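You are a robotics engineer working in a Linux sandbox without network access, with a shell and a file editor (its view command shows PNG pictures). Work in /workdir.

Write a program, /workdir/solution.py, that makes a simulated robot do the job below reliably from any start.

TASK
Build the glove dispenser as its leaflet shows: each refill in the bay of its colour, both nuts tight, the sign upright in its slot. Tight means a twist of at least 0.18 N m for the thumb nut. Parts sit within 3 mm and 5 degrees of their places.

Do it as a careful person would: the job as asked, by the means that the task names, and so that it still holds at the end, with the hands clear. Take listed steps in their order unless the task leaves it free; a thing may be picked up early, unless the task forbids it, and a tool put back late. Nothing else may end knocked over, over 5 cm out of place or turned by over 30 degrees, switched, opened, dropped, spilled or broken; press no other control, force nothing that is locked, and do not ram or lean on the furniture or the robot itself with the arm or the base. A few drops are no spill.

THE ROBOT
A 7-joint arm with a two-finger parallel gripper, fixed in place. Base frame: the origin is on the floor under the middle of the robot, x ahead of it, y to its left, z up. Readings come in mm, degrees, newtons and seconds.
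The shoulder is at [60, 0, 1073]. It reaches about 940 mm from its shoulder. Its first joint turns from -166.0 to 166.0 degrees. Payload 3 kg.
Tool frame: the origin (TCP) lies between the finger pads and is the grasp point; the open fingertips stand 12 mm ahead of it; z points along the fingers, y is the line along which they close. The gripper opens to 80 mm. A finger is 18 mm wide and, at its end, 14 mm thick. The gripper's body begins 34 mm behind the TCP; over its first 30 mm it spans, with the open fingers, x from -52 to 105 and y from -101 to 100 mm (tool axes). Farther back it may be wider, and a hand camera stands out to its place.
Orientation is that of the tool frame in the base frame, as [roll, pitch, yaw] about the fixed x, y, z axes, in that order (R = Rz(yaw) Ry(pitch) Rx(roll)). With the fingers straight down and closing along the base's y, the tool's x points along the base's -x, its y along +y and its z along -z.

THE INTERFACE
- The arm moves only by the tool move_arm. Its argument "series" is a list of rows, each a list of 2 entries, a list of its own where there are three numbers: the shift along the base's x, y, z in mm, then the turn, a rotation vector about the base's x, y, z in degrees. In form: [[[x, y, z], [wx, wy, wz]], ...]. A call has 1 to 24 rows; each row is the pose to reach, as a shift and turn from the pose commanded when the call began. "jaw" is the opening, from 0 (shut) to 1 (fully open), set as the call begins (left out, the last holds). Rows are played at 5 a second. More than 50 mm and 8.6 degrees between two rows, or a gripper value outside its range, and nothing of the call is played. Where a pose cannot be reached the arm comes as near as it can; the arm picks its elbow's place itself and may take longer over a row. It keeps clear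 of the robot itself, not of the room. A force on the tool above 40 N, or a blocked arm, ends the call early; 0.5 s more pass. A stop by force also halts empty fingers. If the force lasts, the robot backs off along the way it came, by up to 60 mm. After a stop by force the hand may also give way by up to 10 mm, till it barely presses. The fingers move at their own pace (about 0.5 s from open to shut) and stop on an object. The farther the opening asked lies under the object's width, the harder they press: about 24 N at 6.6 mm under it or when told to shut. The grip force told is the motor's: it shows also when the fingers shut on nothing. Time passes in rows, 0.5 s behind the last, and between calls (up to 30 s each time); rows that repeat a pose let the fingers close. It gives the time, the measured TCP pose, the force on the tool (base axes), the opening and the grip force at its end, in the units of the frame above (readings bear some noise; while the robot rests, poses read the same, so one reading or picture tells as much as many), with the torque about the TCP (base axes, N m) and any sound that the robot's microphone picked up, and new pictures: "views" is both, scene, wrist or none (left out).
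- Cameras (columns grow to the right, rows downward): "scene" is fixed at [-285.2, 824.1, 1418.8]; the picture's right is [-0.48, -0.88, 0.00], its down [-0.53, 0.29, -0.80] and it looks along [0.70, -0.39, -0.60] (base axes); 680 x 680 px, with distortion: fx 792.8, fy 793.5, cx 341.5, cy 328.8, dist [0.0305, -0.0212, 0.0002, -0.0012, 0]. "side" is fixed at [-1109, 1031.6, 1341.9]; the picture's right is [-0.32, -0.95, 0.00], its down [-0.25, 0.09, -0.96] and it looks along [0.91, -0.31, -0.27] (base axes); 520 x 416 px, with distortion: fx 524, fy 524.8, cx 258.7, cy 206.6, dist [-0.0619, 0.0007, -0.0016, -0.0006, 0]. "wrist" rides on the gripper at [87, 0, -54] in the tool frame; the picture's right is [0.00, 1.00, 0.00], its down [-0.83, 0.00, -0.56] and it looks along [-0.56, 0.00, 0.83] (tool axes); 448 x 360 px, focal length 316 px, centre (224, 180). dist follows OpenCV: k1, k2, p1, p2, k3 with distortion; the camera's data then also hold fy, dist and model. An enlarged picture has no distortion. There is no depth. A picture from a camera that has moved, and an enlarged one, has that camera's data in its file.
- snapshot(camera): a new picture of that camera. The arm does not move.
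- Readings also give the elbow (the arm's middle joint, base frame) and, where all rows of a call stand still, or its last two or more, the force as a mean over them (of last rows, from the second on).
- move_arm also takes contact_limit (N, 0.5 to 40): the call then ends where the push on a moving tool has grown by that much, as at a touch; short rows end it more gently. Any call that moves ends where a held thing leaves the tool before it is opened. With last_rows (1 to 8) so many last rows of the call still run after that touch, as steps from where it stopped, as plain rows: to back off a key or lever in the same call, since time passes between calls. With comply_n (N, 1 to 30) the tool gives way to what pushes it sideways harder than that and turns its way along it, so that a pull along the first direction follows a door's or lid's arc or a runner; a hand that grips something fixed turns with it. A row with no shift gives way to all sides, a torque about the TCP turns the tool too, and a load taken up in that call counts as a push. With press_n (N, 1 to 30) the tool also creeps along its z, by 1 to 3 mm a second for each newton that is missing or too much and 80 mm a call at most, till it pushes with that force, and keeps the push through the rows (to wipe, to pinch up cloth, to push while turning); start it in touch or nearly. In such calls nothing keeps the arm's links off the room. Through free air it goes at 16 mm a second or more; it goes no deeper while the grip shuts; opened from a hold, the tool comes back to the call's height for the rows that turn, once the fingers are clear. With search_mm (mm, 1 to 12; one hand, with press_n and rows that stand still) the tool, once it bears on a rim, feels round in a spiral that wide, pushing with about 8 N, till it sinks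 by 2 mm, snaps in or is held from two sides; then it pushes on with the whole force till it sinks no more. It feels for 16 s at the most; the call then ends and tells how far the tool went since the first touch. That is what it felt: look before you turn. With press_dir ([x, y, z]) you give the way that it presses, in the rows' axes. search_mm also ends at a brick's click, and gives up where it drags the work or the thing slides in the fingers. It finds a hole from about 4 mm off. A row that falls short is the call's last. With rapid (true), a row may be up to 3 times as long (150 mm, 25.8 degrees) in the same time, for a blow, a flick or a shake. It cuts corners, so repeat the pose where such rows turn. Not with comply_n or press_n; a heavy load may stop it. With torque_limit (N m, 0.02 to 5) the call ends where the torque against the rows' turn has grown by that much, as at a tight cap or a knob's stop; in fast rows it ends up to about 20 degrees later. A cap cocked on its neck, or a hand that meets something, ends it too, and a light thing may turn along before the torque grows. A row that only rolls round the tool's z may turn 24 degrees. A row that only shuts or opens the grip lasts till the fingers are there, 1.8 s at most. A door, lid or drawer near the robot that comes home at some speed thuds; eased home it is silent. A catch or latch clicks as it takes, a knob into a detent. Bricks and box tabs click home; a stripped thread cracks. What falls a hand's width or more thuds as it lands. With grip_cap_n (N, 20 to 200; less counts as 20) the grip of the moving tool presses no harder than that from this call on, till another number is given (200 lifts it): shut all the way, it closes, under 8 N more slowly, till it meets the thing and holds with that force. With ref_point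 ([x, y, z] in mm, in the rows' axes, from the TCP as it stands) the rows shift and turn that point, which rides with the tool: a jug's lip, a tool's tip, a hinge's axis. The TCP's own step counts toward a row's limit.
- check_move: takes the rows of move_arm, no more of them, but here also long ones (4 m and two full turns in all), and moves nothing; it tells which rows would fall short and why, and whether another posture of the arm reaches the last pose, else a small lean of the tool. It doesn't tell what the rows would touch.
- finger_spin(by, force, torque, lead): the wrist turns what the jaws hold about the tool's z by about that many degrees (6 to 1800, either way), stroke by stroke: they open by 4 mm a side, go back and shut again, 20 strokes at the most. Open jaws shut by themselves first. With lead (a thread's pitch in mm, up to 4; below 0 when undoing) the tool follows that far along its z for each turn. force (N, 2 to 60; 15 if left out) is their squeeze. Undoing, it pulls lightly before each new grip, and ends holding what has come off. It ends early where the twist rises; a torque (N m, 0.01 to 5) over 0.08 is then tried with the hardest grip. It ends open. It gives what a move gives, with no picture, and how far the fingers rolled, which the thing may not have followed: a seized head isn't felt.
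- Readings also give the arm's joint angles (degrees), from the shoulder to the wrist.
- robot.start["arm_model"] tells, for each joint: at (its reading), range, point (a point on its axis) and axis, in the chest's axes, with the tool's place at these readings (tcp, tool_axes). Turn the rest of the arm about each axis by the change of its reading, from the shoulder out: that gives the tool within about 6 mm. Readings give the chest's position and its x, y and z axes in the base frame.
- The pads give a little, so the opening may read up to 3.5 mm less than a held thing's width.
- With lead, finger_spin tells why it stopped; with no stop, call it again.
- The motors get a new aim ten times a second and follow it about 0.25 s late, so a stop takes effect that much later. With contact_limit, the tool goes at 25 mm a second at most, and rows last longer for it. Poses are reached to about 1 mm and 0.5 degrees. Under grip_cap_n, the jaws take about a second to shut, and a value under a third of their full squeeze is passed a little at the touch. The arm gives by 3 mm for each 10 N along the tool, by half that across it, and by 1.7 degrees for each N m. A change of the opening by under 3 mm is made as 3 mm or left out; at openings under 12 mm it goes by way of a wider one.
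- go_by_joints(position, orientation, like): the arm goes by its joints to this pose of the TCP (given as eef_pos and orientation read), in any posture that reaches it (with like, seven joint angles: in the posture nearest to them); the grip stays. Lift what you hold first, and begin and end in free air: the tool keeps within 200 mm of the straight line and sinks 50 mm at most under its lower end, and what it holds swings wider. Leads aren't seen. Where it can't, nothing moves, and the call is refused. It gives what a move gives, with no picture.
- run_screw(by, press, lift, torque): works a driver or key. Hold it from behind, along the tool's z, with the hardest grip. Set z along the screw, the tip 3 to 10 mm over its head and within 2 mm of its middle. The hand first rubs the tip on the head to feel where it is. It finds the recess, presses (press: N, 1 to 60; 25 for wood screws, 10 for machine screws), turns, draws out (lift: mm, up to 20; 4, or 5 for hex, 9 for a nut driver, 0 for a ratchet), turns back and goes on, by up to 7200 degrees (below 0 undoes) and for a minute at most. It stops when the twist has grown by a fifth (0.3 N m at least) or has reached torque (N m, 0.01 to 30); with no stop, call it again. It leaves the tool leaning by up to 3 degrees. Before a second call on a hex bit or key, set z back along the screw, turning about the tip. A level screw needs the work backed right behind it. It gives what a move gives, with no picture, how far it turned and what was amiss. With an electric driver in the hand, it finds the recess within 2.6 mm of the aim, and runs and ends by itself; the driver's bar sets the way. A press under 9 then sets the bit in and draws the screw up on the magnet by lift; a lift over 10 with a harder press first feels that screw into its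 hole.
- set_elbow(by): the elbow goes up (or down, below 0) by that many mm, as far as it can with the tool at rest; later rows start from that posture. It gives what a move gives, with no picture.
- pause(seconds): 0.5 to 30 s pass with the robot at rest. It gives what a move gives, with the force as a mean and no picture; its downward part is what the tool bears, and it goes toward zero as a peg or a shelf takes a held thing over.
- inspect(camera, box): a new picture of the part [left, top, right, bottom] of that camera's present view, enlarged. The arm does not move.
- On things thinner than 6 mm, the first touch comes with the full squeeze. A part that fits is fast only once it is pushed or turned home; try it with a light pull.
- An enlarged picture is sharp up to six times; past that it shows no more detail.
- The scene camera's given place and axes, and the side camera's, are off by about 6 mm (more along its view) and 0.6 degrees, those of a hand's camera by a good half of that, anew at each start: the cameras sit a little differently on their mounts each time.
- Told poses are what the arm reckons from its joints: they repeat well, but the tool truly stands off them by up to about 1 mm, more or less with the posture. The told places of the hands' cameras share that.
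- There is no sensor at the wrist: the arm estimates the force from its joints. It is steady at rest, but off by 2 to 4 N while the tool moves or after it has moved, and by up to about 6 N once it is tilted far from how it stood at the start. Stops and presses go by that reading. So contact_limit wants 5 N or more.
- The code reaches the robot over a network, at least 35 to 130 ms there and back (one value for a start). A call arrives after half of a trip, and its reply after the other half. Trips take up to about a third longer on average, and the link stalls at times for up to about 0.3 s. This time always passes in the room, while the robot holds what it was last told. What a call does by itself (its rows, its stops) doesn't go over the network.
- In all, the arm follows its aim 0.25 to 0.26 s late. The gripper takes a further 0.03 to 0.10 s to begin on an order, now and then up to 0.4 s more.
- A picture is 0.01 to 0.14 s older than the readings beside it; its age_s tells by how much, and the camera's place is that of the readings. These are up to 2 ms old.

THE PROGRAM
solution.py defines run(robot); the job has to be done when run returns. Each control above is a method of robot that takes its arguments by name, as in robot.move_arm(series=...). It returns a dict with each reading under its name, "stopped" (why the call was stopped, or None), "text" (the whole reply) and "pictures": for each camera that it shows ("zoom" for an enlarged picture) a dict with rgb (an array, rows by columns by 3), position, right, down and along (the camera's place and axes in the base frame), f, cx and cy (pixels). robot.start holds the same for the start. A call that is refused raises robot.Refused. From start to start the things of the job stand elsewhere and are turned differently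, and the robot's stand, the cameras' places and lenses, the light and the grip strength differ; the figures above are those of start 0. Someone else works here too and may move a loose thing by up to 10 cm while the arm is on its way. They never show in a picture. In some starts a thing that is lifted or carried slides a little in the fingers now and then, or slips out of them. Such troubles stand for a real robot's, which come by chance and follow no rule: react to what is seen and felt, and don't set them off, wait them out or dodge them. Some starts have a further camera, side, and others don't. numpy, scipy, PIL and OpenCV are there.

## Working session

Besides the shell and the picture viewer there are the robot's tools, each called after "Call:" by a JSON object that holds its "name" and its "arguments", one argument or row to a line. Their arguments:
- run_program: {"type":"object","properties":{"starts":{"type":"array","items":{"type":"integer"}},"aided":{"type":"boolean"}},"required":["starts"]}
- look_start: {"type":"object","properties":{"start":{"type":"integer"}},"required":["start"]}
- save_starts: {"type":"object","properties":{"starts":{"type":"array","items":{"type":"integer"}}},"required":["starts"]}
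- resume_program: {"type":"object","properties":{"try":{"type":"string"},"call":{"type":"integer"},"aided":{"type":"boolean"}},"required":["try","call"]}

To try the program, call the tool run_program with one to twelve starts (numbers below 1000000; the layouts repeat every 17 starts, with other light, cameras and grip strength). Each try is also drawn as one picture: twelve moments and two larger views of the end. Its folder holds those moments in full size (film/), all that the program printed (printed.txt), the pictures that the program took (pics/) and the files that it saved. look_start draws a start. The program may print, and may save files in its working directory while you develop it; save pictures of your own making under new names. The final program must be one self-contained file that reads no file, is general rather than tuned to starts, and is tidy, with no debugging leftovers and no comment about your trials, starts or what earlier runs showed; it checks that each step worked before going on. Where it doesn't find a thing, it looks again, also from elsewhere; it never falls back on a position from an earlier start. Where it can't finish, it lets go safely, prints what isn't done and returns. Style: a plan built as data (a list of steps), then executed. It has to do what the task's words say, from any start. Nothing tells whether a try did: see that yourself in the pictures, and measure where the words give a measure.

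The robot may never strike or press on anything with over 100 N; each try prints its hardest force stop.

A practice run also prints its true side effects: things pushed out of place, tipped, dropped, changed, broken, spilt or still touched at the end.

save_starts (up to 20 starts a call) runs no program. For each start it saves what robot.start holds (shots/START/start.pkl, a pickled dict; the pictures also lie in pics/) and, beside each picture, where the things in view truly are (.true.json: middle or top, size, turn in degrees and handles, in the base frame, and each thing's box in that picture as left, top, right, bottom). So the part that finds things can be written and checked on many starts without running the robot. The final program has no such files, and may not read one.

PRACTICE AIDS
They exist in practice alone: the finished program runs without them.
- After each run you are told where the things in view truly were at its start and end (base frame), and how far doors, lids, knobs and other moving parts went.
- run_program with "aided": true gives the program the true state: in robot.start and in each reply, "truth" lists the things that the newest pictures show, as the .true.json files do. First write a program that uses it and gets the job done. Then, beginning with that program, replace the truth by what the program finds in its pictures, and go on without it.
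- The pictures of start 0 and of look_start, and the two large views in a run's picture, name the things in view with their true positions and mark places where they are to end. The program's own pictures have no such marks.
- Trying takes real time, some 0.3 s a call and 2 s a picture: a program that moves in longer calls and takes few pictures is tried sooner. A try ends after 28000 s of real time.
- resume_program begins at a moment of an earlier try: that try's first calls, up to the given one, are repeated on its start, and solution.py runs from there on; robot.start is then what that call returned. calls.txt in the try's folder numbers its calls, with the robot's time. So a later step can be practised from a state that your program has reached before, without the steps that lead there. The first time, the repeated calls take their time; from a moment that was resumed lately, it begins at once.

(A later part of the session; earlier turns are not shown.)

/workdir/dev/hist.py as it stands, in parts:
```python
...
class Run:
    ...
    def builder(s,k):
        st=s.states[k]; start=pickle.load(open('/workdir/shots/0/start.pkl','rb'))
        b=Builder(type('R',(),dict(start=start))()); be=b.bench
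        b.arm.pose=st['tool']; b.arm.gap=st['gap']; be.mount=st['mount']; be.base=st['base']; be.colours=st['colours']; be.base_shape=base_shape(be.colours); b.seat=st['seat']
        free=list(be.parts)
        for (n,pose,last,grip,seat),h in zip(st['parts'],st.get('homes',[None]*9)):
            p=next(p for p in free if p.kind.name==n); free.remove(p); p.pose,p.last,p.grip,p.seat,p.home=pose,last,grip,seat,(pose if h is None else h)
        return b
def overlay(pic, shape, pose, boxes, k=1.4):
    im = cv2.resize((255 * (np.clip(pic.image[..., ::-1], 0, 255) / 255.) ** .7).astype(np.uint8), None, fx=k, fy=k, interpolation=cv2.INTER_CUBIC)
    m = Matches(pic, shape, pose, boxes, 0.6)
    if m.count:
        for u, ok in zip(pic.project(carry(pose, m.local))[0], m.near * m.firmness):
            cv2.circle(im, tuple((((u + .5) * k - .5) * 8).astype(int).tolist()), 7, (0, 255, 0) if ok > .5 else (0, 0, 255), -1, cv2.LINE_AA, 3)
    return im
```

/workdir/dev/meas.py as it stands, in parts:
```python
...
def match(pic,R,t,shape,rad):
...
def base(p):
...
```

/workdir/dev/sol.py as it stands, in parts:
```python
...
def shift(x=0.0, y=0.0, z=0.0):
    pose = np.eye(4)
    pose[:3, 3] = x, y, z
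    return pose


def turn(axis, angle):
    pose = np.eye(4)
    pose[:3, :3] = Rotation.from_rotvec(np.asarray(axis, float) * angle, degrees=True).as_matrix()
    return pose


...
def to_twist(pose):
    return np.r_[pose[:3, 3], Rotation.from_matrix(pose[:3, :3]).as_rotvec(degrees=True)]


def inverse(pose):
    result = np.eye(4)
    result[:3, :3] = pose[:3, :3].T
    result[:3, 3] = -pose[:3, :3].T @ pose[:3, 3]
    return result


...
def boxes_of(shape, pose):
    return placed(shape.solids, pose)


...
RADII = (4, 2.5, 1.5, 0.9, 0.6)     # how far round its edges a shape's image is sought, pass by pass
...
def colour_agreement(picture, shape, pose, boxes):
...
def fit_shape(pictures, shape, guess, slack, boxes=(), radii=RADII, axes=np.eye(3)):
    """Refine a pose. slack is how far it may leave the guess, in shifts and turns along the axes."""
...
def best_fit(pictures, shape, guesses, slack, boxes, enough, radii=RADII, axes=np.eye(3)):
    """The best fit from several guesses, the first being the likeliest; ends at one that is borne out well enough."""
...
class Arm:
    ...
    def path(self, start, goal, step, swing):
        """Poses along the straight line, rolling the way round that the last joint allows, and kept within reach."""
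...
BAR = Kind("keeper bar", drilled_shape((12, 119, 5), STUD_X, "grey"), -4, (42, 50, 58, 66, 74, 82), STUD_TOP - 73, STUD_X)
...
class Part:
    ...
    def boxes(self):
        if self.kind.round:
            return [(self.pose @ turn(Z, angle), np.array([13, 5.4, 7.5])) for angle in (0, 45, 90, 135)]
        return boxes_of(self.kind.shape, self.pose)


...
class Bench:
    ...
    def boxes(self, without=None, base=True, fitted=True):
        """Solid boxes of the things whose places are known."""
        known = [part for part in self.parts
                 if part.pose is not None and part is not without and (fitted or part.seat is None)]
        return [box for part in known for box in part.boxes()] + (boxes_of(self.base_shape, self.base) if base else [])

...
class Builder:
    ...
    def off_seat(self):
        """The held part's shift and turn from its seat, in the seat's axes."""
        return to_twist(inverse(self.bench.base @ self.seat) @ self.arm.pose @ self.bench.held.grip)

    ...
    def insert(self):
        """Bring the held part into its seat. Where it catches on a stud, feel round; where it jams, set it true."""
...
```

View /workdir/v/d101.png

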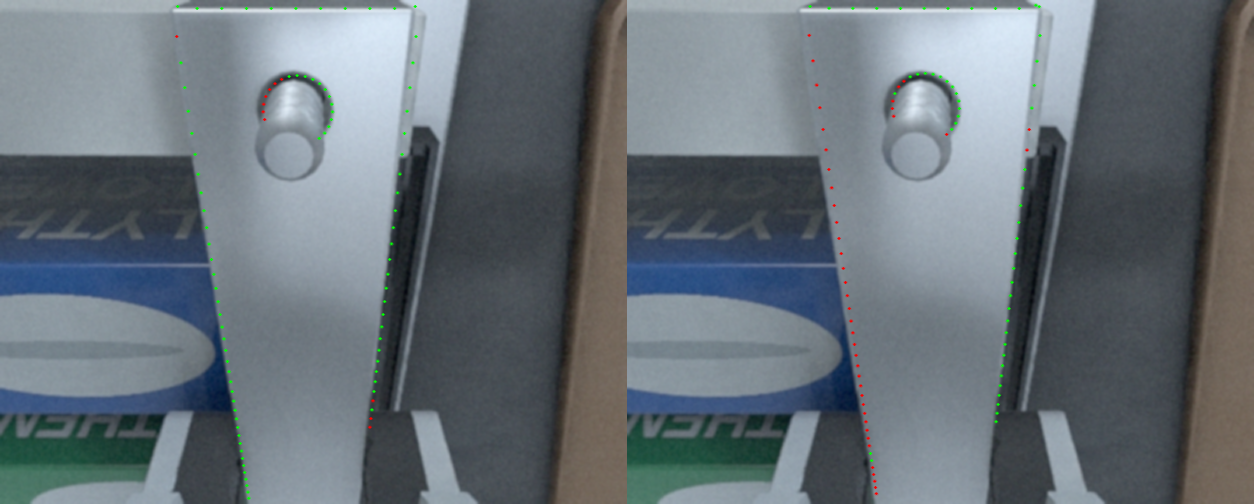

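```bash
cd /workdir; cat > /tmp/d2.py <<'EOF'
import sys,os; sys.path.insert(0,'/workdir/dev')
from hist import *
slips = sorted(itertools.product((0, 7, -7), (0,6,-6), (0, 6, -6, 12, -12)), key=np.linalg.norm)
names=[os.path.basename(d) for d in sorted(glob.glob('/workdir/runs/03[1-5]_start*')) if os.path.exists(d+'/states.pkl')]
for name in names:
    try: r=Run(name)
    except Exception as e: print(name,e); continue
    for k,st in r.states.items():
        if st['who']!='see_load' or r.info[k]['phase'] not in ('insert','straighten','feel_round') or 'bar' not in r.info[k]['cur']: continue
        b=r.builder(k); be=b.bench; part=be.held; tool=st['tool']
        if part is None or part.kind is not BAR: continue
        pics=r.pics(k); boxes=boxes_of(be.base_shape,be.base)
        out=[]
        for slack in ((4,1.5,3.05,0.35,4,0.25),(4,1.5,3.05,0.6,4,0.8)):
            f=best_fit(pics,BAR.shape,[tool@shift(x,0,z)@turn(Y,p)@part.grip for x,z,p in slips],slack,boxes,0.8,(*RADII,0.4),tool[:3,:3])
            o=to_twist(inverse(be.base@b.seat)@f.pose)
            out.append(f'{f.support:.2f} z{o[2]:5.1f} p{o[3]:5.1f} r{o[4]:5.1f} y{o[5]:5.1f}')
        print(name,k,f'before z{b.off_seat()[2]:5.1f} p{b.off_seat()[3]:5.1f} |',' | '.join(out))
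EOF
timeout 550 python /tmp/d2.py
```

```text
031_start47 58 before z  1.3 p -0.6 | 0.94 z  0.7 p -0.9 r  0.0 y  0.3 | 0.94 z  0.5 p -0.9 r  0.1 y  0.4
031_start48 58 before z  0.6 p -0.4 | 0.96 z  0.7 p -1.1 r -0.1 y -0.0 | 0.96 z  0.7 p -1.1 r -0.0 y -0.1
031_start50 58 before z  3.5 p -0.2 | 0.92 z  4.9 p -3.1 r  0.0 y  0.1 | 0.91 z  4.9 p -3.1 r -0.0 y  0.1
031_start50 59 before z -0.3 p -0.4 | 0.92 z  0.0 p -1.0 r -0.1 y  0.1 | 0.92 z  0.0 p -1.0 r -0.1 y  0.1
031_start51 58 before z 12.1 p -0.5 | 0.95 z 11.8 p -0.7 r  0.1 y  0.2 | 0.95 z 11.6 p -0.6 r  0.0 y  0.3
031_start51 59 before z  5.6 p  0.1 | 0.87 z 14.2 p -8.4 r -0.2 y  0.0 | 0.83 z  8.3 p -5.0 r -0.2 y  0.5
031_start51 65 before z  6.2 p -0.4 | 0.89 z  7.7 p -3.8 r -0.0 y  0.1 | 0.89 z  7.8 p -3.8 r -0.0 y  0.1
031_start51 66 before z  4.7 p  0.1 | 0.90 z  5.6 p -2.2 r  0.3 y  0.0 | 0.89 z  5.5 p -2.2 r  0.3 y  0.1
031_start51 67 before z  4.2 p -0.5 | 0.89 z  5.1 p -1.8 r  0.1 y  0.1 | 0.88 z  5.2 p -1.9 r  0.1 y  0.0
031_start51 68 before z  2.8 p  0.1 | 0.85 z  2.9 p -0.7 r  0.9 y -0.6 | 0.79 z  4.1 p -1.5 r  0.8 y -0.0
031_start52 59 before z  1.4 p -0.6 | 0.87 z  1.0 p -0.9 r -0.0 y -0.1 | 0.89 z  1.1 p -1.0 r -0.1 y -0.2
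031_start53 58 before z  3.2 p -0.1 | 0.91 z  4.4 p -2.4 r -0.0 y -0.1 | 0.93 z  4.7 p -2.4 r -0.0 y  0.0
031_start53 59 before z -0.4 p -0.3 | 0.91 z  0.1 p -0.3 r  0.1 y -0.1 | 0.92 z  0.2 p -0.3 r  0.0 y  0.1
031_start54 58 before z  0.7 p -0.2 | 0.89 z  1.3 p -1.1 r  0.2 y  0.2 | 0.87 z  1.1 p -1.0 r  0.2 y  0.4
031_start55 67 before z  0.9 p -0.3 | 0.93 z  0.6 p -0.6 r  0.0 y  0.1 | 0.92 z  0.5 p -0.6 r -0.1 y  0.2
031_start56 59 before z  0.7 p -0.0 | 0.92 z  1.0 p -1.0 r  0.0 y  0.2 | 0.91 z  1.0 p -0.9 r -0.1 y  0.2
031_start60 58 before z  0.7 p -0.3 | 0.92 z  0.7 p -0.8 r -0.1 y  0.1 | 0.92 z  0.5 p -0.8 r -0.1 y -0.0
031_start70 58 before z  0.4 p -0.4 | 0.95 z  0.1 p -0.7 r  0.1 y -0.0 | 0.95 z  0.2 p -0.7 r  0.1 y -0.0
032_start49 63 before z  0.6 p -0.6 | 0.91 z  0.1 p -0.7 r -0.1 y  0.0 | 0.91 z  0.1 p -0.7 r -0.1 y  0.0
032_start51 65 before z  2.3 p -0.5 | 0.96 z  1.6 p -1.1 r  0.1 y  0.0 | 0.96 z  1.1 p -0.9 r  0.0 y  0.2
032_start52 63 before z -0.7 p  0.1 | 0.88 z -0.8 p  0.1 r  0.1 y  0.1 | 0.88 z -0.7 p  0.0 r  0.2 y  0.1
032_start57 63 before z  1.2 p -0.5 | 0.92 z  0.9 p -0.9 r  0.0 y  0.3 | 0.94 z  0.9 p -0.9 r -0.0 y  0.5
032_start58 64 before z  1.2 p -0.5 | 0.75 z  0.3 p -0.4 r -0.2 y  0.1 | 0.76 z -1.0 p  0.3 r -0.2 y  0.0
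032_start59 64 before z  1.0 p -0.2 | 0.95 z  0.1 p -0.6 r -0.0 y  0.1 | 0.95 z  0.2 p -0.6 r  0.0 y  0.1
032_start61 63 before z -0.1 p -0.4 | 0.87 z  0.1 p -0.8 r -0.2 y -0.1 | 0.87 z  0.2 p -0.8 r -0.3 y -0.1
032_start62 64 before z  0.8 p -0.6 | 0.95 z  0.0 p -0.8 r -0.0 y  0.2 | 0.95 z  0.3 p -0.9 r -0.0 y  0.3
032_start63 82 before z  4.6 p -0.3 | 0.82 z  5.1 p -2.4 r  0.1 y  0.0 | 0.82 z  5.1 p -2.4 r  0.0 y  0.0
032_start63 83 before z -0.2 p -0.2 | 0.80 z -0.1 p -0.5 r  0.0 y -0.1 | 0.83 z -0.1 p -0.5 r  0.1 y -0.1
032_start64 63 before z  8.3 p  0.2 | 0.93 z  6.8 p  1.4 r  0.1 y  0.1 | 0.95 z  6.9 p  1.4 r  0.1 y  0.1
032_start64 64 before z  1.1 p -0.8 | 0.92 z  1.4 p -1.3 r  0.0 y  0.0 | 0.92 z  1.5 p -1.3 r  0.0 y  0.2
032_start65 66 before z  1.3 p -0.3 | 0.94 z  1.3 p -1.2 r  0.2 y  0.1 | 0.95 z  1.3 p -1.2 r  0.2 y  0.1
032_start70 63 before z  3.8 p -0.3 | 0.94 z  5.3 p -2.9 r  0.1 y  0.2 | 0.94 z  5.3 p -3.0 r  0.0 y  0.1
032_start70 64 before z  0.4 p -0.4 | 0.93 z  0.4 p -0.5 r -0.1 y -0.0 | 0.94 z  0.4 p -0.5 r -0.1 y -0.0
034_start49 19 before z  0.9 p -0.3 | 0.46 z  0.1 p -4.6 r -0.0 y  0.0 | 0.47 z  0.1 p -4.5 r  0.0 y  0.0
035_start6 101 before z  0.8 p -0.3 | 0.94 z  0.9 p -1.0 r  0.1 y -0.0 | 0.94 z  0.8 p -1.0 r  0.1 y  0.0
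035_start8 101 before z -0.1 p -0.0 | 0.82 z -4.3 p  4.3 r  0.1 y -0.0 | 0.83 z -5.1 p  4.8 r  0.1 y -0.2
035_start8 107 before z -0.1 p -0.2 | 0.79 z -4.3 p  3.7 r  0.1 y -0.1 | 0.83 z -5.0 p  4.7 r  0.0 y -0.3
035_start8 113 before z -0.0 p -0.2 | 0.83 z  2.9 p -1.8 r -0.0 y  0.1 | 0.80 z  0.2 p -0.3 r -0.1 y  0.3
035_start8 114 before z  1.2 p  0.1 | 0.84 z  5.0 p -3.1 r -0.1 y  0.1 | 0.82 z  0.5 p -0.5 r -0.2 y  0.5
035_start8 115 before z  2.6 p -1.0 | 0.68 z -6.4 p  6.1 r  1.1 y  0.0 | 0.68 z  1.5 p -0.9 r  1.0 y  0.3
035_start8 116 before z -3.9 p -0.0 | 0.87 z -2.5 p  3.2 r -0.0 y -0.1 | 0.83 z -1.7 p  1.6 r -0.0 y  0.4
035_start8 122 before z  6.8 p -0.3 | 0.98 z  9.7 p -4.5 r -0.1 y -0.1 | 0.98 z  9.3 p -4.4 r -0.1 y -0.4
035_start8 123 before z  7.3 p  0.3 | 0.88 z  9.2 p -4.1 r  0.1 y  0.0 | 0.88 z  8.6 p -3.7 r  0.1 y -0.1
035_start8 124 before z  6.4 p -4.1 | 1.00 z  8.3 p -5.9 r  0.3 y -1.0 | 1.00 z  8.2 p -5.8 r  0.3 y -1.0
035_start8 125 before z  8.1 p -5.9 | 0.92 z  9.1 p -6.6 r  0.0 y  0.3 | 0.92 z  9.2 p -6.7 r  0.0 y  0.3
035_start8 131 before z  8.8 p -0.1 | 0.97 z  9.8 p -4.6 r -0.1 y  0.0 | 0.97 z  9.7 p -4.5 r -0.1 y -0.0
035_start8 132 before z  7.1 p  0.4 | 0.93 z  8.0 p -2.8 r  0.0 y -0.1 | 0.93 z  7.8 p -2.6 r  0.0 y -0.0
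035_start8 133 before z  5.6 p -2.8 | 0.94 z  7.1 p -4.8 r  0.1 y  0.7 | 0.94 z  6.4 p -4.4 r  0.1 y  0.4
035_start8 134 before z  5.1 p -0.1 | 0.91 z  5.2 p -2.8 r  0.3 y -0.1 | 0.91 z  4.6 p -2.4 r  0.3 y  0.2
035_start8 135 before z  4.3 p -2.8 | 0.94 z  5.4 p -3.1 r  0.1 y -0.2 | 0.96 z  5.5 p -3.4 r  0.2 y -0.6
035_start8 136 before z  4.5 p -2.8 | 0.92 z  5.5 p -3.1 r  0.2 y  1.7 | 0.95 z  5.7 p -3.2 r  0.2 y  1.6
```

```bash
cd /workdir; cat dev/ed.py; for s in 0 2 3; do grep -n "spot_fallen\|FALLEN\|TRUE.*refill" runs/035_start$s/printed.txt | awk '/> spot_fallen/{c++} c==1' | head -12 | cut -c1-200; grep -n "TRUE.*refill" runs/035_start$s/printed.txt | tail -3; done; cat dev/sf1.py
```

```text
D,K,B,G,H,V,S,A=[f'/workdir/dev/src/{n}.py' for n in ('d_arm','e_kit','f_bench','g_build','h_plan','c_vision','b_shapes','a_geometry')]
def sub(path, old, new):
    s=open(path).read()
    assert s.count(old)==1, (path, old, s.count(old))
    open(path,'w').write(s.replace(old,new))
def between(path, a, b, new):
    s=open(path).read(); i=s.index(a); j=s.index(b,i) if b else len(s)
    open(path,'w').write(s[:i]+new+s[j:])
121:> spot_fallen cheek
128: FIT3 spot_fallen x5 sup 0.83 col 1.00 seen 1.00 moved [0.98 0.29 0.3  0.12 4.2  0.07] at [257.27 606.56 746.16] yaw -40.11 pics [83, 86, 89]
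129: FIT4 spot_fallen x5 sup 0.82 col 1.00 seen 1.00 moved [-0.04  0.08 -0.16  0.16 -4.72  0.6 ] at [257.28 606.57 746.12] yaw -40.28 pics [83, 86, 89]
130: FIT5 spot_fallen x5 sup 0.83 col 1.00 seen 1.00 moved [ 0.97 -0.26 -0.31  0.15 -4.2   0.01] at [257.28 606.57 746.14] yaw -40.20 pics [83, 86, 89]
131: FIT6 spot_fallen x5 sup 0.73 col 1.00 seen 1.00 moved [-0.36 -0.32 -0.56 -0.26  0.6  -0.  ] at [288.63 563.6  738.29] yaw -42.73 pics [83, 86, 89]
132: FIT7 spot_fallen x5 sup 0.75 col 1.00 seen 1.00 moved [-0.88 -0.43 -0.47 -0.15 -0.11 -0.44] at [288.66 563.58 737.99] yaw -40.85 pics [83, 86, 89]
133: FIT8 spot_fallen x5 sup 0.35 col 1.00 seen 1.00 moved [-0.43 -0.02  0.32  0.19 -2.4   0.16] at [355.56 526.27 752.15] yaw -29.63 pics [83, 86, 89]
134: FALLEN (array([257.27, 606.56, 746.16]), array([-0.97, -0.25,  0.01]))
658:   TRUE green glove refill [254.0, 594.0, 943.0] -41.0 89
660:   TRUE green glove refill [255.0, 593.0, 806.0] -41.0 89
662:   TRUE green glove refill [255.0, 593.0, 782.0] -41.0 89
207:> spot_fallen cheek
218: FIT14 spot_fallen x5 sup 0.36 col 0.97 seen 1.00 moved [-0.57 -0.04  0.18  0.06 -1.97 -0.67] at [367.57 467.54 822.87] yaw -54.01 pics [144, 147, 152]
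219: FIT15 spot_fallen x5 sup 0.63 col 1.00 seen 1.00 moved [-8.79 -0.39  1.   -0.03 16.79 -1.14] at [260.24 613.06 736.17] yaw 117.46 pics [144, 147, 152]
220: FIT16 spot_fallen x5 sup 0.32 col 0.88 seen 1.00 moved [-0.46  0.14 -0.06 -0.05  2.59  0.28] at [345.18 490.24 814.84] yaw -49.46 pics [144, 147, 152]
221: FIT17 spot_fallen x5 sup 0.49 col 1.00 seen 1.00 moved [ 1.63 -0.5  -0.94 -0.66  5.1  -0.29] at [260.09 612.59 732.29] yaw 67.81 pics [144, 147, 152]
222: FIT18 spot_fallen x5 sup 0.52 col 1.00 seen 1.00 moved [-5.09 -1.18  1.68 -2.21 -2.96  7.49] at [260.45 612.69 739.08] yaw 90.74 pics [144, 147, 152]
223: FIT19 spot_fallen x5 sup 0.35 col 0.92 seen 1.00 moved [ 1.42  0.09 -0.17 -0.13 -0.39  0.84] at [365.86 468.79 828.82] yaw 25.26 pics [144, 147, 152]
224: FALLEN None
807:   TRUE orange glove refill [208.0, 650.0, 942.0] 134.0 90
809:   TRUE orange glove refill [207.0, 650.0, 805.0] 134.0 90
811:   TRUE orange glove refill [208.0, 650.0, 782.0] 134.0 90
139:> spot_fallen cheek
147: FIT9 spot_fallen x5 sup 0.32 col 0.90 seen 1.00 moved [-0.36  0.69  0.02 -0.04 -0.11 -0.06] at [413.19 518.65 825.59] yaw 63.93 pics [98, 101, 104]
148: FIT10 spot_fallen x5 sup 0.52 col 1.00 seen 0.93 moved [-0.04  0.18 -0.05 -0.09  0.23  0.31] at [460.87 593.4  747.29] yaw 62.18 pics [98, 101, 104]
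149: FIT11 spot_fallen x5 sup 0.34 col 0.85 seen 1.00 moved [11.58  2.42 -3.81 -0.8  -3.24  3.48] at [418.24 454.79 748.76] yaw 3.97 pics [98, 101, 104]
150: FIT12 spot_fallen x5 sup 0.31 col 0.87 seen 1.00 moved [-0.53  0.03 -0.14 -0.2   0.8   1.25] at [429.15 523.57 823.09] yaw 58.93 pics [98, 101, 104]
151: FIT13 spot_fallen x5 sup 0.34 col 0.91 seen 0.99 moved [ 2.39  1.07 -0.98  0.13  4.26  2.36] at [379.07 466.78 762.68] yaw 114.69 pics [98, 101, 104]
152: FIT14 spot_fallen x5 sup 0.43 col 0.93 seen 0.89 moved [17.66 -3.45  5.   -0.2  -0.6   2.22] at [403.12 462.97 740.53] yaw 108.75 pics [98, 101, 104]
153: FALLEN None
749:   TRUE blue glove refill [183.0, 568.0, 941.0] 136.0 91
751:   TRUE blue glove refill [182.0, 569.0, 806.0] 136.0 91
754:   TRUE blue glove refill [182.0, 568.0, 782.0] 136.0 90
import glob,re,numpy as np
for d in sorted(glob.glob('/workdir/runs/0[23][0-9]_start*')):
    num=d.split('/')[-1][:3]
    if num<'027' or num in('029','030'): continue
    L=open(d+'/printed.txt').read().splitlines(); true={}; cur=None; fits=[]
    for l in L:
        m=re.match(r'\s+TRUE (.*?) \[(.*?)\] (\S+) (\S+)',l)
        if m: true.setdefault(m[1],[]).append((np.array(m[2].split(','),float),m[4]))
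        if l.startswith('> spot_fallen'): cur=l[14:]; fits=[]
        m=re.match(r' FIT(\d+) spot_fallen x\d+ sup (\S+) col (\S+) seen (\S+) .* at \[(.*?)\]',l)
        if m: fits.append((float(m[2]),float(m[3]),float(m[4]),np.array(m[5].split(),float)))
        if l.startswith(' FALLEN') and fits:
            key={'sign':'gloves sign','cheek':'side cheek'}.get(cur,cur.replace(' refill',' glove refill'))
            T=true.get(key,[])[-3:]
            fs=sorted([f for f in fits if f[1]>.55 and f[2]>.6],key=lambda f:-f[0]-.5*f[1])[:3]
            print(d.split('/')[-1],cur,'None' if 'None' in l else 'got',[(f[0],f[1],round(float(min(np.linalg.norm(f[3]-t[0]) for t in T)))) for f in fs], T[-1][1])
```

```bash
cd /workdir; for s in 0 2 3; do echo == $s; grep -n "> spot_fallen.*refill" -A16 runs/035_start$s/printed.txt | grep "FIT\|FALLEN\|spot_fallen" | head -24 | cut -c1-190; done
```

```text
== 0
618:> spot_fallen green refill
627- FIT72 spot_fallen x1 sup 0.89 col 0.78 seen 1.00 moved [-2.33 -0.78 -0.85  0.28  0.03 -1.92] at [476.37 494.91 765.41] yaw 40.30 pics [420, 424, 427]
628- FIT73 spot_fallen x1 sup 0.89 col 0.78 seen 1.00 moved [-1.44 -0.5  -0.59  0.23 -0.5  -1.27] at [476.37 494.91 765.41] yaw 40.31 pics [420, 424, 427]
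629- FIT74 spot_fallen x1 sup 0.88 col 0.88 seen 0.77 moved [ 0.07  0.09  1.47  1.59 -0.47  0.06] at [487.28 483.9  749.33] yaw 131.11 pics [420, 424, 427]
630- FIT75 spot_fallen x1 sup 0.89 col 0.78 seen 1.00 moved [-2.33 -0.73 -1.07  0.13  0.84 -1.09] at [476.37 494.9  765.41] yaw 40.28 pics [420, 424, 427]
631- FIT76 spot_fallen x5 sup 0.46 col 0.83 seen 0.81 moved [ 0.82  1.73  5.19 -1.81 -0.36  0.53] at [491.64 491.51 749.76] yaw -45.19 pics [420, 424, 427]
632- FIT77 spot_fallen x5 sup 0.72 col 0.93 seen 0.80 moved [-1.19 -0.01 -1.16 -1.62  1.15  0.01] at [487.3  483.88 749.32] yaw -48.92 pics [420, 424, 427]
633- FALLEN (array([476.37, 494.9 , 765.41]), array([-1.  ,  0.06,  0.  ]))
674:> spot_fallen green refill
681- FIT79 spot_fallen x2 sup 0.86 col 1.00 seen 1.00 moved [-0.15 -6.44  0.25  1.91 -0.92 -1.5 ] at [253.12 595.88 780.62] yaw 138.75 pics [457, 460, 463]
682- FIT80 spot_fallen x5 sup 0.41 col 0.50 seen 1.00 moved [  0.61   5.75 -14.07   3.93  -0.37  -0.13] at [237.33 578.84 803.93] yaw -40.73 pics [457, 460, 463]
683- FIT81 spot_fallen x5 sup 0.35 col 0.39 seen 1.00 moved [ 0.08  0.12  0.42 -0.15 -1.59  0.16] at [251.13 568.12 819.09] yaw -127.38 pics [457, 460, 463]
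684- FIT82 spot_fallen x5 sup 0.37 col 0.58 seen 1.00 moved [ 0.31  3.39  7.73  0.58 -0.05 -0.13] at [243.75 585.05 774.43] yaw -39.87 pics [457, 460, 463]
685- FIT83 spot_fallen x5 sup 0.37 col 0.58 seen 1.00 moved [-0.36 -3.36  7.61 -0.54  0.04 -0.17] at [243.7  585.02 774.54] yaw 140.12 pics [457, 460, 463]
686- FIT84 spot_fallen x5 sup 0.57 col 1.00 seen 1.00 moved [  2.64 -14.6    3.32   1.23   0.44  -0.16] at [254.9  593.73 782.15] yaw 139.25 pics [457, 460, 463]
687- FALLEN (array([253.12, 595.88, 780.62]), array([-0.  ,  1.  ,  0.01]))
722:> spot_fallen green refill
729- FIT86 spot_fallen x5 sup 0.83 col 1.00 seen 1.00 moved [ 0.11 -5.78  0.29  1.68 -0.62 -1.49] at [252.92 595.7  780.79] yaw 138.92 pics [491, 494, 497]
730- FIT87 spot_fallen x5 sup 0.50 col 1.00 seen 1.00 moved [  2.62 -13.08   1.83   1.22  -0.9   -0.27] at [259.85 594.01 781.27] yaw 137.16 pics [491, 494, 497]
731- FIT88 spot_fallen x5 sup 0.36 col 0.66 seen 1.00 moved [-0.15  0.18 -0.22  0.08 -0.19 -0.14] at [242.72 582.45 781.78] yaw 139.48 pics [491, 494, 497]
732- FIT89 spot_fallen x5 sup 0.36 col 0.66 seen 1.00 moved [ 0.2  -0.17 -0.23 -0.06  0.19 -0.19] at [242.72 582.44 781.79] yaw -40.51 pics [491, 494, 497]
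733- FIT90 spot_fallen x5 sup 0.35 col 0.75 seen 1.00 moved [ 1.5   2.12 12.4   2.34 -0.35  0.02] at [245.96 590.89 760.47] yaw 138.45 pics [491, 494, 497]
734- FIT91 spot_fallen x5 sup 0.37 col 0.41 seen 1.00 moved [-0.42  5.25  6.12 -8.92 -0.67 -0.03] at [243.68 582.95 793.85] yaw -40.53 pics [491, 494, 497]
735- FALLEN (array([252.92, 595.7 , 780.79]), array([-0.  ,  1.  ,  0.01]))
== 2
713:> spot_fallen orange refill
721- FIT76 spot_fallen x1 sup 0.91 col 0.64 seen 0.98 moved [-0.06  0.14  0.11  0.01 -0.48 -0.64] at [395.6  628.85 749.33] yaw 134.84 pics [516, 519, 522]
722- FIT77 spot_fallen x5 sup 0.45 col 0.50 seen 0.96 moved [11.45  4.99  8.81 -2.64  0.13  5.65] at [396.77 628.86 731.36] yaw 112.59 pics [516, 519, 522]
723- FIT78 spot_fallen x5 sup 0.27 col 0.68 seen 1.00 moved [-0.18  0.18 -0.22  0.05 -0.18 -0.2 ] at [354.21 601.45 811.3 ] yaw 127.28 pics [516, 519, 522]
724- FIT79 spot_fallen x5 sup 0.39 col 0.36 seen 1.00 moved [-0.23  0.44 -0.7  -0.43  0.06  0.25] at [391.89 616.6  747.81] yaw -51.46 pics [516, 519, 522]
725- FIT80 spot_fallen x5 sup 0.35 col 0.50 seen 1.00 moved [12.97 -5.87  1.81 -0.87  0.74  1.55] at [390.64 625.5  748.97] yaw -137.62 pics [516, 519, 522]
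726- FIT81 spot_fallen x5 sup 0.38 col 0.29 seen 1.00 moved [ 9.83  5.3   1.81 -0.62 -1.77 -2.14] at [388.2  626.5  760.33] yaw 128.84 pics [516, 519, 522]
727- FALLEN (array([395.6 , 628.85, 749.33]), array([-0.97, -0.03, -0.24]))
766:> spot_fallen orange refill
773- FIT83 spot_fallen x1 sup 0.96 col 0.62 seen 1.00 moved [ 0.79  0.16 -0.38  0.05  0.01  0.36] at [206.46 647.85 744.12] yaw 48.65 pics [546, 549, 552]
774- FIT84 spot_fallen x1 sup 0.89 col 0.53 seen 1.00 moved [ 1.84 -0.47  0.65  0.16 -0.56 -1.15] at [206.43 647.84 744.02] yaw 73.69 pics [546, 549, 552]
775- FIT85 spot_fallen x5 sup 0.32 col 0.63 seen 1.00 moved [-0.02  0.04  0.47 -0.51  0.07 -0.  ] at [202.73 624.1  845.92] yaw 132.12 pics [546, 549, 552]
776- FIT86 spot_fallen x5 sup 0.56 col 0.52 seen 1.00 moved [ 0.94 -0.11 -3.03 -0.17  9.82 -0.22] at [205.75 648.56 745.6 ] yaw 128.28 pics [546, 549, 552]
777- FIT87 spot_fallen x5 sup 0.35 col 0.67 seen 1.00 moved [-1.12 -1.34  0.89 -0.87  0.15 -0.9 ] at [192.6  631.59 794.03] yaw -47.46 pics [546, 549, 552]
778- FIT88 spot_fallen x5 sup 0.80 col 0.51 seen 1.00 moved [ 1.48  3.59  6.29 -4.7   1.1   0.46] at [216.68 636.62 727.92] yaw 132.49 pics [546, 549, 552]
779- FALLEN (array([206.46, 647.85, 744.12]), array([-1.  ,  0.01, -0.  ]))
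824:> spot_fallen orange refill
831- FIT90 spot_fallen x1 sup 0.89 col 0.94 seen 1.00 moved [-0.09  0.63 -0.26  0.09 -0.22  0.14] at [207.86 648.34 781.54] yaw 134.00 pics [585, 588, 591]
832- FIT91 spot_fallen x5 sup 0.25 col 0.40 seen 1.00 moved [-0.02 -0.14  0.46 -0.49  0.3   0.04] at [186.82 621.68 811.21] yaw 134.57 pics [585, 588, 591]
833- FIT92 spot_fallen x5 sup 0.30 col 0.74 seen 1.00 moved [-0.11 -0.91 -0.99  1.09 -0.14 -0.05] at [191.82 631.96 798.34] yaw 135.69 pics [585, 588, 591]
834- FIT93 spot_fallen x5 sup 0.44 col 0.64 seen 1.00 moved [ 0.01  2.07  0.16 -1.01 -0.71  0.2 ] at [185.42 626.61 782.11] yaw 134.12 pics [585, 588, 591]
835- FIT94 spot_fallen x5 sup 0.27 col 0.74 seen 1.00 moved [-0.12 -0.36 -0.6   0.43 -0.21  0.32] at [189.13 634.19 800.33] yaw 135.60 pics [585, 588, 591]
836- FIT95 spot_fallen x5 sup 0.29 col 0.74 seen 1.00 moved [-0.02  0.44 -0.33 -0.76 -0.48  0.77] at [191.86 631.92 799.07] yaw -44.41 pics [585, 588, 591]
837- FALLEN (array([207.86, 648.34, 781.54]), array([0.  , 1.  , 0.01]))
== 3
474:> spot_fallen blue refill
482- FIT47 spot_fallen x5 sup 0.59 col 1.00 seen 0.99 moved [-0.24 -0.09 -0.08  0.08 -0.04 -0.19] at [425.91 598.64 765.57] yaw -145.23 pics [346, 350, 353]
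483- FIT48 spot_fallen x5 sup 0.74 col 0.78 seen 0.84 moved [ 0.27  1.06  2.1  -1.68 -0.19  0.82] at [435.65 610.02 750.51] yaw 42.68 pics [346, 350, 353]
484- FIT49 spot_fallen x5 sup 0.61 col 0.97 seen 0.86 moved [ 0.41 -0.64 -1.68 -1.45  0.09 -0.46] at [435.42 610.23 750.44] yaw 42.68 pics [346, 350, 353]
485- FIT50 spot_fallen x5 sup 0.52 col 0.63 seen 0.84 moved [ 4.28  1.14  5.57 -1.21 -0.64  0.62] at [425.   599.27 748.22] yaw 44.09 pics [346, 350, 353]
486- FIT51 spot_fallen x5 sup 0.32 col 0.82 seen 1.00 moved [-0.08 -0.25  0.34 -0.45 -0.04 -0.02] at [379.16 571.99 859.79] yaw -136.96 pics [346, 350, 353]
487- FIT52 spot_fallen x5 sup 0.53 col 0.48 seen 1.00 moved [ 1.29 -2.85  7.89  3.47  1.43 -0.11] at [414.65 591.56 750.53] yaw -138.25 pics [346, 350, 353]
488- FALLEN None
513:> spot_fallen blue refill
521- FIT53 spot_fallen x5 sup 0.54 col 0.83 seen 0.75 moved [-2.69  2.76  6.35 -5.66 -1.68 -1.02] at [437.38 606.49 749.13] yaw -137.78 pics [390, 393, 397]
522- FIT54 spot_fallen x5 sup 0.56 col 0.79 seen 0.80 moved [-0.01  0.02 -0.29  0.02 -0.19  0.07] at [430.91 610.39 758.51] yaw -135.05 pics [390, 393, 397]
523- FIT55 spot_fallen x5 sup 0.56 col 0.78 seen 0.80 moved [ 0.05 -0.03 -0.22  0.06  0.06  0.14] at [430.91 610.43 758.5 ] yaw 44.96 pics [390, 393, 397]
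524- FIT56 spot_fallen x5 sup 0.55 col 0.78 seen 1.00 moved [ 1.19 -0.68 -1.07  0.88  1.58 -4.95] at [423.86 595.86 768.48] yaw 57.22 pics [390, 393, 397]
525- FIT57 spot_fallen x5 sup 0.61 col 0.69 seen 0.81 moved [ 3.25 -1.33  4.88  3.02 -0.21 -2.25] at [424.01 596.13 746.09] yaw 43.10 pics [390, 393, 397]
526- FIT58 spot_fallen x5 sup 0.45 col 0.78 seen 1.00 moved [ 2.03 -0.25 -1.75 -0.03  4.75 -1.22] at [426.52 595.93 740.09] yaw 80.88 pics [390, 393, 397]
527- FALLEN None
553:> spot_fallen blue refill
560- FIT59 spot_fallen x5 sup 0.58 col 1.00 seen 0.97 moved [ 5.22 -0.67  2.8  -0.26  0.42  0.49] at [428.87 598.4  756.15] yaw -139.14 pics [434, 437, 440]
561- FIT60 spot_fallen x5 sup 0.53 col 1.00 seen 0.93 moved [ 0.55  0.04  0.29  0.32 -0.09 -0.16] at [430.66 596.93 755.98] yaw -127.02 pics [434, 437, 440]
562- FIT61 spot_fallen x5 sup 0.51 col 0.96 seen 0.97 moved [-2.95  0.98 -1.66 -1.35 -0.7   2.26] at [426.47 598.04 763.09] yaw -112.91 pics [434, 437, 440]
563- FIT62 spot_fallen x5 sup 0.60 col 0.88 seen 0.75 moved [ 0.68 -0.19  1.63 -0.34 -0.37  0.18] at [441.07 608.61 744.79] yaw -138.82 pics [434, 437, 440]
564- FIT63 spot_fallen x5 sup 0.69 col 0.81 seen 0.76 moved [ 3.39  2.04  5.17  1.74  2.04 -0.32] at [435.69 607.8  749.92] yaw 41.28 pics [434, 437, 440]
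565- FIT64 spot_fallen x5 sup 0.36 col 0.80 seen 0.91 moved [ 2.59 -8.2   1.87 -1.34  0.07  0.78] at [383.77 593.63 768.59] yaw 41.46 pics [434, 437, 440]
566- FALLEN None
```

```bash
cd /workdir; cat > /tmp/a1.py <<'EOF'
import sys,os; sys.path.insert(0,'/workdir/dev')
from hist import *
names=[os.path.basename(d) for d in sorted(glob.glob('/workdir/runs/0[23][0-9]_start*')) if os.path.exists(d+'/states.pkl') and os.path.basename(d)[:3]>='027']
ims=[]
for name in names:
    try: r=Run(name)
    except Exception as e: print(name,e); continue
    cur=None; ks=[]
    for l in r.log:
        if l.startswith('> spot_fallen'): cur=l[14:]; ks=[]
        m=re.match(r' FIT(\d+) spot_fallen x\d+ sup (\S+) col (\S+)',l)
        if m: ks.append((float(m[2])+.5*float(m[3]),int(m[1])))
        if l.startswith(' FALLEN (') and 'refill' in cur and ks:
            k=max(ks)[1]; st=r.states[k]
            try: pics=r.pics(k); b=r.builder(k)
            except Exception as e: print(name,k,e); continue
            be=b.bench; part=next(p for p in be.parts if p.kind.name==cur); boxes=be.boxes(without=part)
            out=[]
            for flip in (0,180):
                f=fit_shape(pics,part.kind.shape,st['result']@turn(Y,flip),(12,12,12,10,10,10),boxes,(1.5,.9,.6))
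                out.append(f"sup {f.support:.2f} col {[round(colour_agreement(p,part.kind.shape,f.pose,boxes),2) for p in pics]}")
            print(name,k,cur,'up',st['result'][2,:3],' | '.join(out))
            if name.startswith('035') and len(ims)<4 and abs(st['result'][2,1])>.9 and not any(n==name for n,_ in ims): ims.append((name,np.hstack([overlay(p,part.kind.shape,st['result'],boxes,1.0) for p in pics])))
cv2.imwrite('/workdir/v/a1.png',np.vstack([i for _,i in ims]))
EOF
timeout 550 python /tmp/a1.py
```

```text
027_start0 32 blue refill up [ 0.    1.   -0.01] sup 0.93 col [1.0, 0.73, 0.9] | sup 0.94 col [1.0, 0.7, 0.81]
027_start1 36 green refill up [-1. -0.  0.] sup 0.90 col [0.78, 0.86, 0.9] | sup 0.80 col [0.56, 0.51, 0.43]
027_start1 47 green refill up [-1. -0.  0.] sup 0.93 col [0.78, 0.86, 0.9] | sup 0.85 col [0.59, 0.5, 0.42]
027_start1 61 green refill up [-1. -0.  0.] sup 0.94 col [0.78, 0.86, 0.9] | sup 0.86 col [0.56, 0.5, 0.42]
027_start1 74 green refill up [-1. -0.  0.] sup 0.94 col [0.78, 0.86, 0.9] | sup 0.85 col [0.58, 0.48, 0.42]
027_start1 87 green refill up [-1. -0.  0.] sup 0.94 col [0.78, 0.86, 0.9] | sup 0.86 col [0.59, 0.5, 0.42]
027_start1 99 green refill up [-1. -0.  0.] sup 0.94 col [0.78, 0.85, 0.9] | sup 0.85 col [0.58, 0.49, 0.43]
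027_start1 117 green refill up [-1. -0.  0.] sup 0.94 col [0.78, 0.86, 0.9] | sup 0.86 col [0.56, 0.49, 0.42]
027_start2 42 blue refill up [-1.    0.01  0.01] sup 0.92 col [0.78, 0.82, 0.87] | sup 0.78 col [0.62, 0.7, 0.39]
027_start2 47 blue refill up [0. 1. 0.] sup 0.87 col [1.0, 0.67, 1.0] | sup 0.88 col [1.0, 0.75, 1.0]
027_start2 54 blue refill up [-0.  1. -0.] sup 0.89 col [1.0, 0.75, 1.0] | sup 0.88 col [1.0, 0.68, 1.0]
027_start3 52 green refill up [-0.36  0.08  0.93] sup 0.85 col [0.95, 0.95, 1.0] | sup 0.82 col [0.58, 0.68, 0.89]
027_start4 51 orange refill up [-0.24 -0.11  0.96] sup 0.94 col [1.0, 1.0, 1.0] | sup 0.92 col [0.83, 0.83, 0.83]
032_start63 52 orange refill up [-1.   -0.01  0.01] sup 0.93 col [0.71, 0.87, 0.77] | sup 0.80 col [0.54, 0.39, 0.56]
032_start63 56 orange refill up [0.   1.   0.01] sup 0.87 col [1.0, 0.83, 1.0] | sup 0.78 col [1.0, 0.8, 0.5]
035_start0 74 green refill up [ 0.01  0.06 -1.  ] sup 0.88 col [0.88, 0.6, 0.65] | sup 0.73 col [0.93, 0.86, 0.72]
035_start0 79 green refill up [-0.    1.    0.01] sup 0.83 col [1.0, 0.57, 0.78] | sup 0.80 col [1.0, 0.65, 0.9]
035_start0 86 green refill up [-0.    1.    0.01] sup 0.81 col [1.0, 0.59, 0.78] | sup 0.84 col [1.0, 0.67, 0.9]
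035_start0 93 green refill up [0.   1.   0.02] sup 0.87 col [0.98, 0.6, 0.78] | sup 0.89 col [0.99, 0.67, 0.9]
035_start0 100 green refill up [0.   1.   0.01] sup 0.89 col [0.93, 0.61, 0.78] | sup 0.86 col [0.97, 0.66, 0.9]
035_start0 107 green refill up [-0.    1.    0.01] sup 0.89 col [1.0, 0.58, 0.78] | sup 0.91 col [1.0, 0.67, 0.89]
035_start0 114 green refill up [-0.    1.    0.01] sup 0.84 col [0.96, 0.6, 0.78] | sup 0.85 col [0.96, 0.66, 0.9]
035_start0 121 green refill up [0.   1.   0.01] sup 0.90 col [0.87, 0.6, 0.78] | sup 0.92 col [0.88, 0.66, 0.9]
035_start1 40 green refill up [-0.74  0.    0.68] sup 0.86 col [0.95, 1.0, 0.78] | sup 0.84 col [0.71, 0.79, 0.56]
035_start1 46 green refill up [-0.74  0.    0.68] sup 0.85 col [0.93, 0.99, 0.78] | sup 0.78 col [0.66, 0.78, 0.56]
035_start1 51 green refill up [-0.74  0.    0.67] sup 0.86 col [0.93, 1.0, 0.78] | sup 0.85 col [0.67, 0.8, 0.56]
035_start1 58 green refill up [-0.74 -0.    0.68] sup 0.84 col [0.93, 1.0, 0.78] | sup 0.79 col [0.67, 0.8, 0.56]
035_start1 64 green refill up [-0.74  0.    0.67] sup 0.85 col [0.93, 1.0, 0.78] | sup 0.84 col [0.67, 0.8, 0.56]
035_start1 70 green refill up [-0.74  0.    0.67] sup 0.85 col [0.93, 1.0, 0.78] | sup 0.78 col [0.66, 0.79, 0.56]
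035_start10 31 blue refill up [-0.36  0.11  0.93] sup 0.90 col [0.95, 1.0, 0.95] | sup 0.89 col [0.72, 0.83, 0.74]
035_start10 43 blue refill up [-0.36  0.11  0.93] sup 0.90 col [0.95, 1.0, 0.95] | sup 0.86 col [0.71, 0.83, 0.74]
035_start10 52 blue refill up [-0.36  0.11  0.93] sup 0.90 col [0.95, 1.0, 0.95] | sup 0.88 col [0.72, 0.83, 0.73]
035_start10 64 blue refill up [-0.36  0.11  0.93] sup 0.91 col [0.95, 1.0, 0.95] | sup 0.83 col [0.72, 0.83, 0.73]
035_start10 79 blue refill up [-0.36  0.11  0.93] sup 0.90 col [0.96, 1.0, 0.95] | sup 0.87 col [0.72, 0.83, 0.74]
035_start10 89 blue refill up [-0.36  0.11  0.93] sup 0.90 col [0.95, 1.0, 0.95] | sup 0.85 col [0.71, 0.83, 0.73]
035_start10 101 blue refill up [-0.36  0.11  0.93] sup 0.90 col [0.96, 1.0, 0.95] | sup 0.87 col [0.72, 0.83, 0.74]
035_start11 68 green refill up [-0.97 -0.    0.26] sup 0.91 col [0.78, 0.8, 0.79] | sup 0.89 col [0.58, 0.61, 0.53]
035_start11 79 green refill up [-0.97  0.01  0.26] sup 0.92 col [0.78, 0.95, 0.78] | sup 0.88 col [0.56, 0.71, 0.56]
035_start11 93 green refill up [-0.97  0.01  0.26] sup 0.92 col [0.78, 0.95, 0.78] | sup 0.88 col [0.57, 0.71, 0.56]
035_start11 104 green refill up [-0.97  0.01  0.26] sup 0.91 col [0.78, 0.95, 0.78] | sup 0.87 col [0.56, 0.71, 0.56]
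035_start11 117 green refill up [-0.97  0.    0.26] sup 0.91 col [0.78, 0.95, 0.78] | sup 0.88 col [0.56, 0.71, 0.56]
035_start11 128 green refill up [-0.97  0.01  0.26] sup 0.93 col [0.78, 0.95, 0.78] | sup 0.91 col [0.57, 0.72, 0.56]
035_start11 140 green refill up [-0.96  0.01  0.26] sup 0.92 col [0.78, 0.95, 0.78] | sup 0.89 col [0.57, 0.71, 0.56]
035_start2 76 orange refill up [-0.97 -0.03 -0.24] sup 0.91 col [0.64, 0.2, 0.83] | sup 0.82 col [0.52, 0.11, 0.4]
035_start2 83 orange refill up [-1.    0.01 -0.  ] sup 0.96 col [0.62, 0.92, 0.77] | sup 0.89 col [0.53, 0.62, 0.56]
035_start2 90 orange refill up [0.   1.   0.01] sup 0.89 col [0.94, 0.72, 1.0] | sup 0.88 col [0.94, 0.77, 1.0]
035_start2 97 orange refill up [0. 1. 0.] sup 0.89 col [1.0, 0.69, 0.99] | sup 0.87 col [1.0, 0.77, 1.0]
035_start2 104 orange refill up [0.   1.   0.01] sup 0.88 col [0.99, 0.71, 0.99] | sup 0.88 col [0.99, 0.76, 1.0]
035_start2 111 orange refill up [0.   1.   0.01] sup 0.88 col [0.99, 0.73, 0.97] | sup 0.88 col [0.99, 0.78, 1.0]
035_start2 118 orange refill up [0.   1.   0.01] sup 0.89 col [1.0, 0.72, 1.0] | sup 0.87 col [1.0, 0.78, 1.0]
035_start2 125 orange refill up [0.   1.   0.01] sup 0.88 col [1.0, 0.71, 0.99] | sup 0.88 col [1.0, 0.78, 1.0]
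035_start3 76 blue refill up [-1.    0.06 -0.01] sup 0.93 col [0.78, 0.58, 0.9] | sup 0.80 col [0.67, 0.5, 0.43]
035_start3 78 blue refill up [-1.    0.05 -0.  ] sup 0.93 col [0.78, 0.78, 0.78] | sup 0.83 col [0.69, 0.61, 0.7]
035_start3 86 blue refill up [-0.  1.  0.] sup 0.85 col [1.0, 0.7, 1.0] | sup 0.85 col [1.0, 0.74, 1.0]
035_start3 93 blue refill up [-0.  1.  0.] sup 0.86 col [1.0, 0.67, 1.0] | sup 0.86 col [1.0, 0.74, 1.0]
035_start3 99 blue refill up [-0.  1.  0.] sup 0.86 col [1.0, 0.69, 1.0] | sup 0.88 col [1.0, 0.73, 1.0]
035_start3 107 blue refill up [-0.  1.  0.] sup 0.86 col [1.0, 0.68, 1.0] | sup 0.86 col [1.0, 0.73, 1.0]
035_start3 114 blue refill up [-0.  1.  0.] sup 0.87 col [1.0, 0.67, 1.0] | sup 0.87 col [1.0, 0.74, 1.0]
035_start4 58 orange refill up [-0. -0.  1.] sup 0.94 col [1.0, 0.92, 1.0] | sup 0.92 col [0.83, 0.72, 0.83]
035_start5 55 green refill up [-0.67 -0.01  0.74] sup 0.84 col [0.95, 0.78, 1.0] | sup 0.81 col [0.68, 0.58, 0.78]
035_start5 59 green refill up [-0.67 -0.    0.74] sup 0.83 col [0.95, 0.78, 1.0] | sup 0.80 col [0.67, 0.56, 0.78]
035_start5 65 green refill up [-0.67 -0.01  0.74] sup 0.85 col [0.95, 0.78, 1.0] | sup 0.81 col [0.68, 0.58, 0.78]
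035_start5 71 green refill up [-0.67 -0.    0.74] sup 0.84 col [0.9, 0.78, 1.0] | sup 0.80 col [0.6, 0.57, 0.78]
035_start5 78 green refill up [-0.67 -0.    0.75] sup 0.84 col [0.95, 0.78, 1.0] | sup 0.81 col [0.67, 0.58, 0.78]
035_start5 83 green refill up [-0.67 -0.01  0.74] sup 0.85 col [0.9, 0.78, 1.0] | sup 0.81 col [0.6, 0.57, 0.78]
035_start5 89 green refill up [-0.67 -0.01  0.74] sup 0.84 col [0.95, 0.78, 1.0] | sup 0.80 col [0.68, 0.58, 0.78]
035_start6 41 blue refill up [-0.   -0.01  1.  ] sup 0.94 col [1.0, 0.9, 0.95] | sup 0.93 col [0.88, 0.53, 0.59]
035_start8 61 orange refill up [-1. -0.  0.] sup 0.88 col [0.6, 0.85, 0.75] | sup 0.76 col [0.5, 0.39, 0.55]
035_start8 68 orange refill up [-0.  1. -0.] sup 0.82 col [1.0, 0.79, 0.9] | sup 0.82 col [1.0, 0.71, 0.79]
035_start9 52 green refill up [-0.38  0.16  0.91] sup 0.84 col [0.95, 0.95, 1.0] | sup 0.80 col [0.71, 0.71, 0.89]
035_start9 63 green refill up [-0.38  0.16  0.91] sup 0.88 col [0.95, 0.95, 1.0] | sup 0.87 col [0.71, 0.72, 0.89]
035_start9 69 green refill up [-0.38  0.15  0.91] sup 0.86 col [0.95, 0.95, 1.0] | sup 0.82 col [0.72, 0.72, 0.89]
035_start9 73 green refill up [-0.38  0.16  0.91] sup 0.86 col [0.95, 0.95, 1.0] | sup 0.83 col [0.71, 0.72, 0.89]
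035_start9 81 green refill up [-0.38  0.16  0.91] sup 0.85 col [0.95, 0.95, 1.0] | sup 0.83 col [0.72, 0.71, 0.89]
035_start9 87 green refill up [-0.38  0.16  0.91] sup 0.89 col [0.95, 0.95, 1.0] | sup 0.86 col [0.71, 0.72, 0.89]
035_start9 93 green refill up [-0.38  0.16  0.91] sup 0.87 col [0.95, 0.95, 1.0] | sup 0.84 col [0.72, 0.72, 0.89]
```

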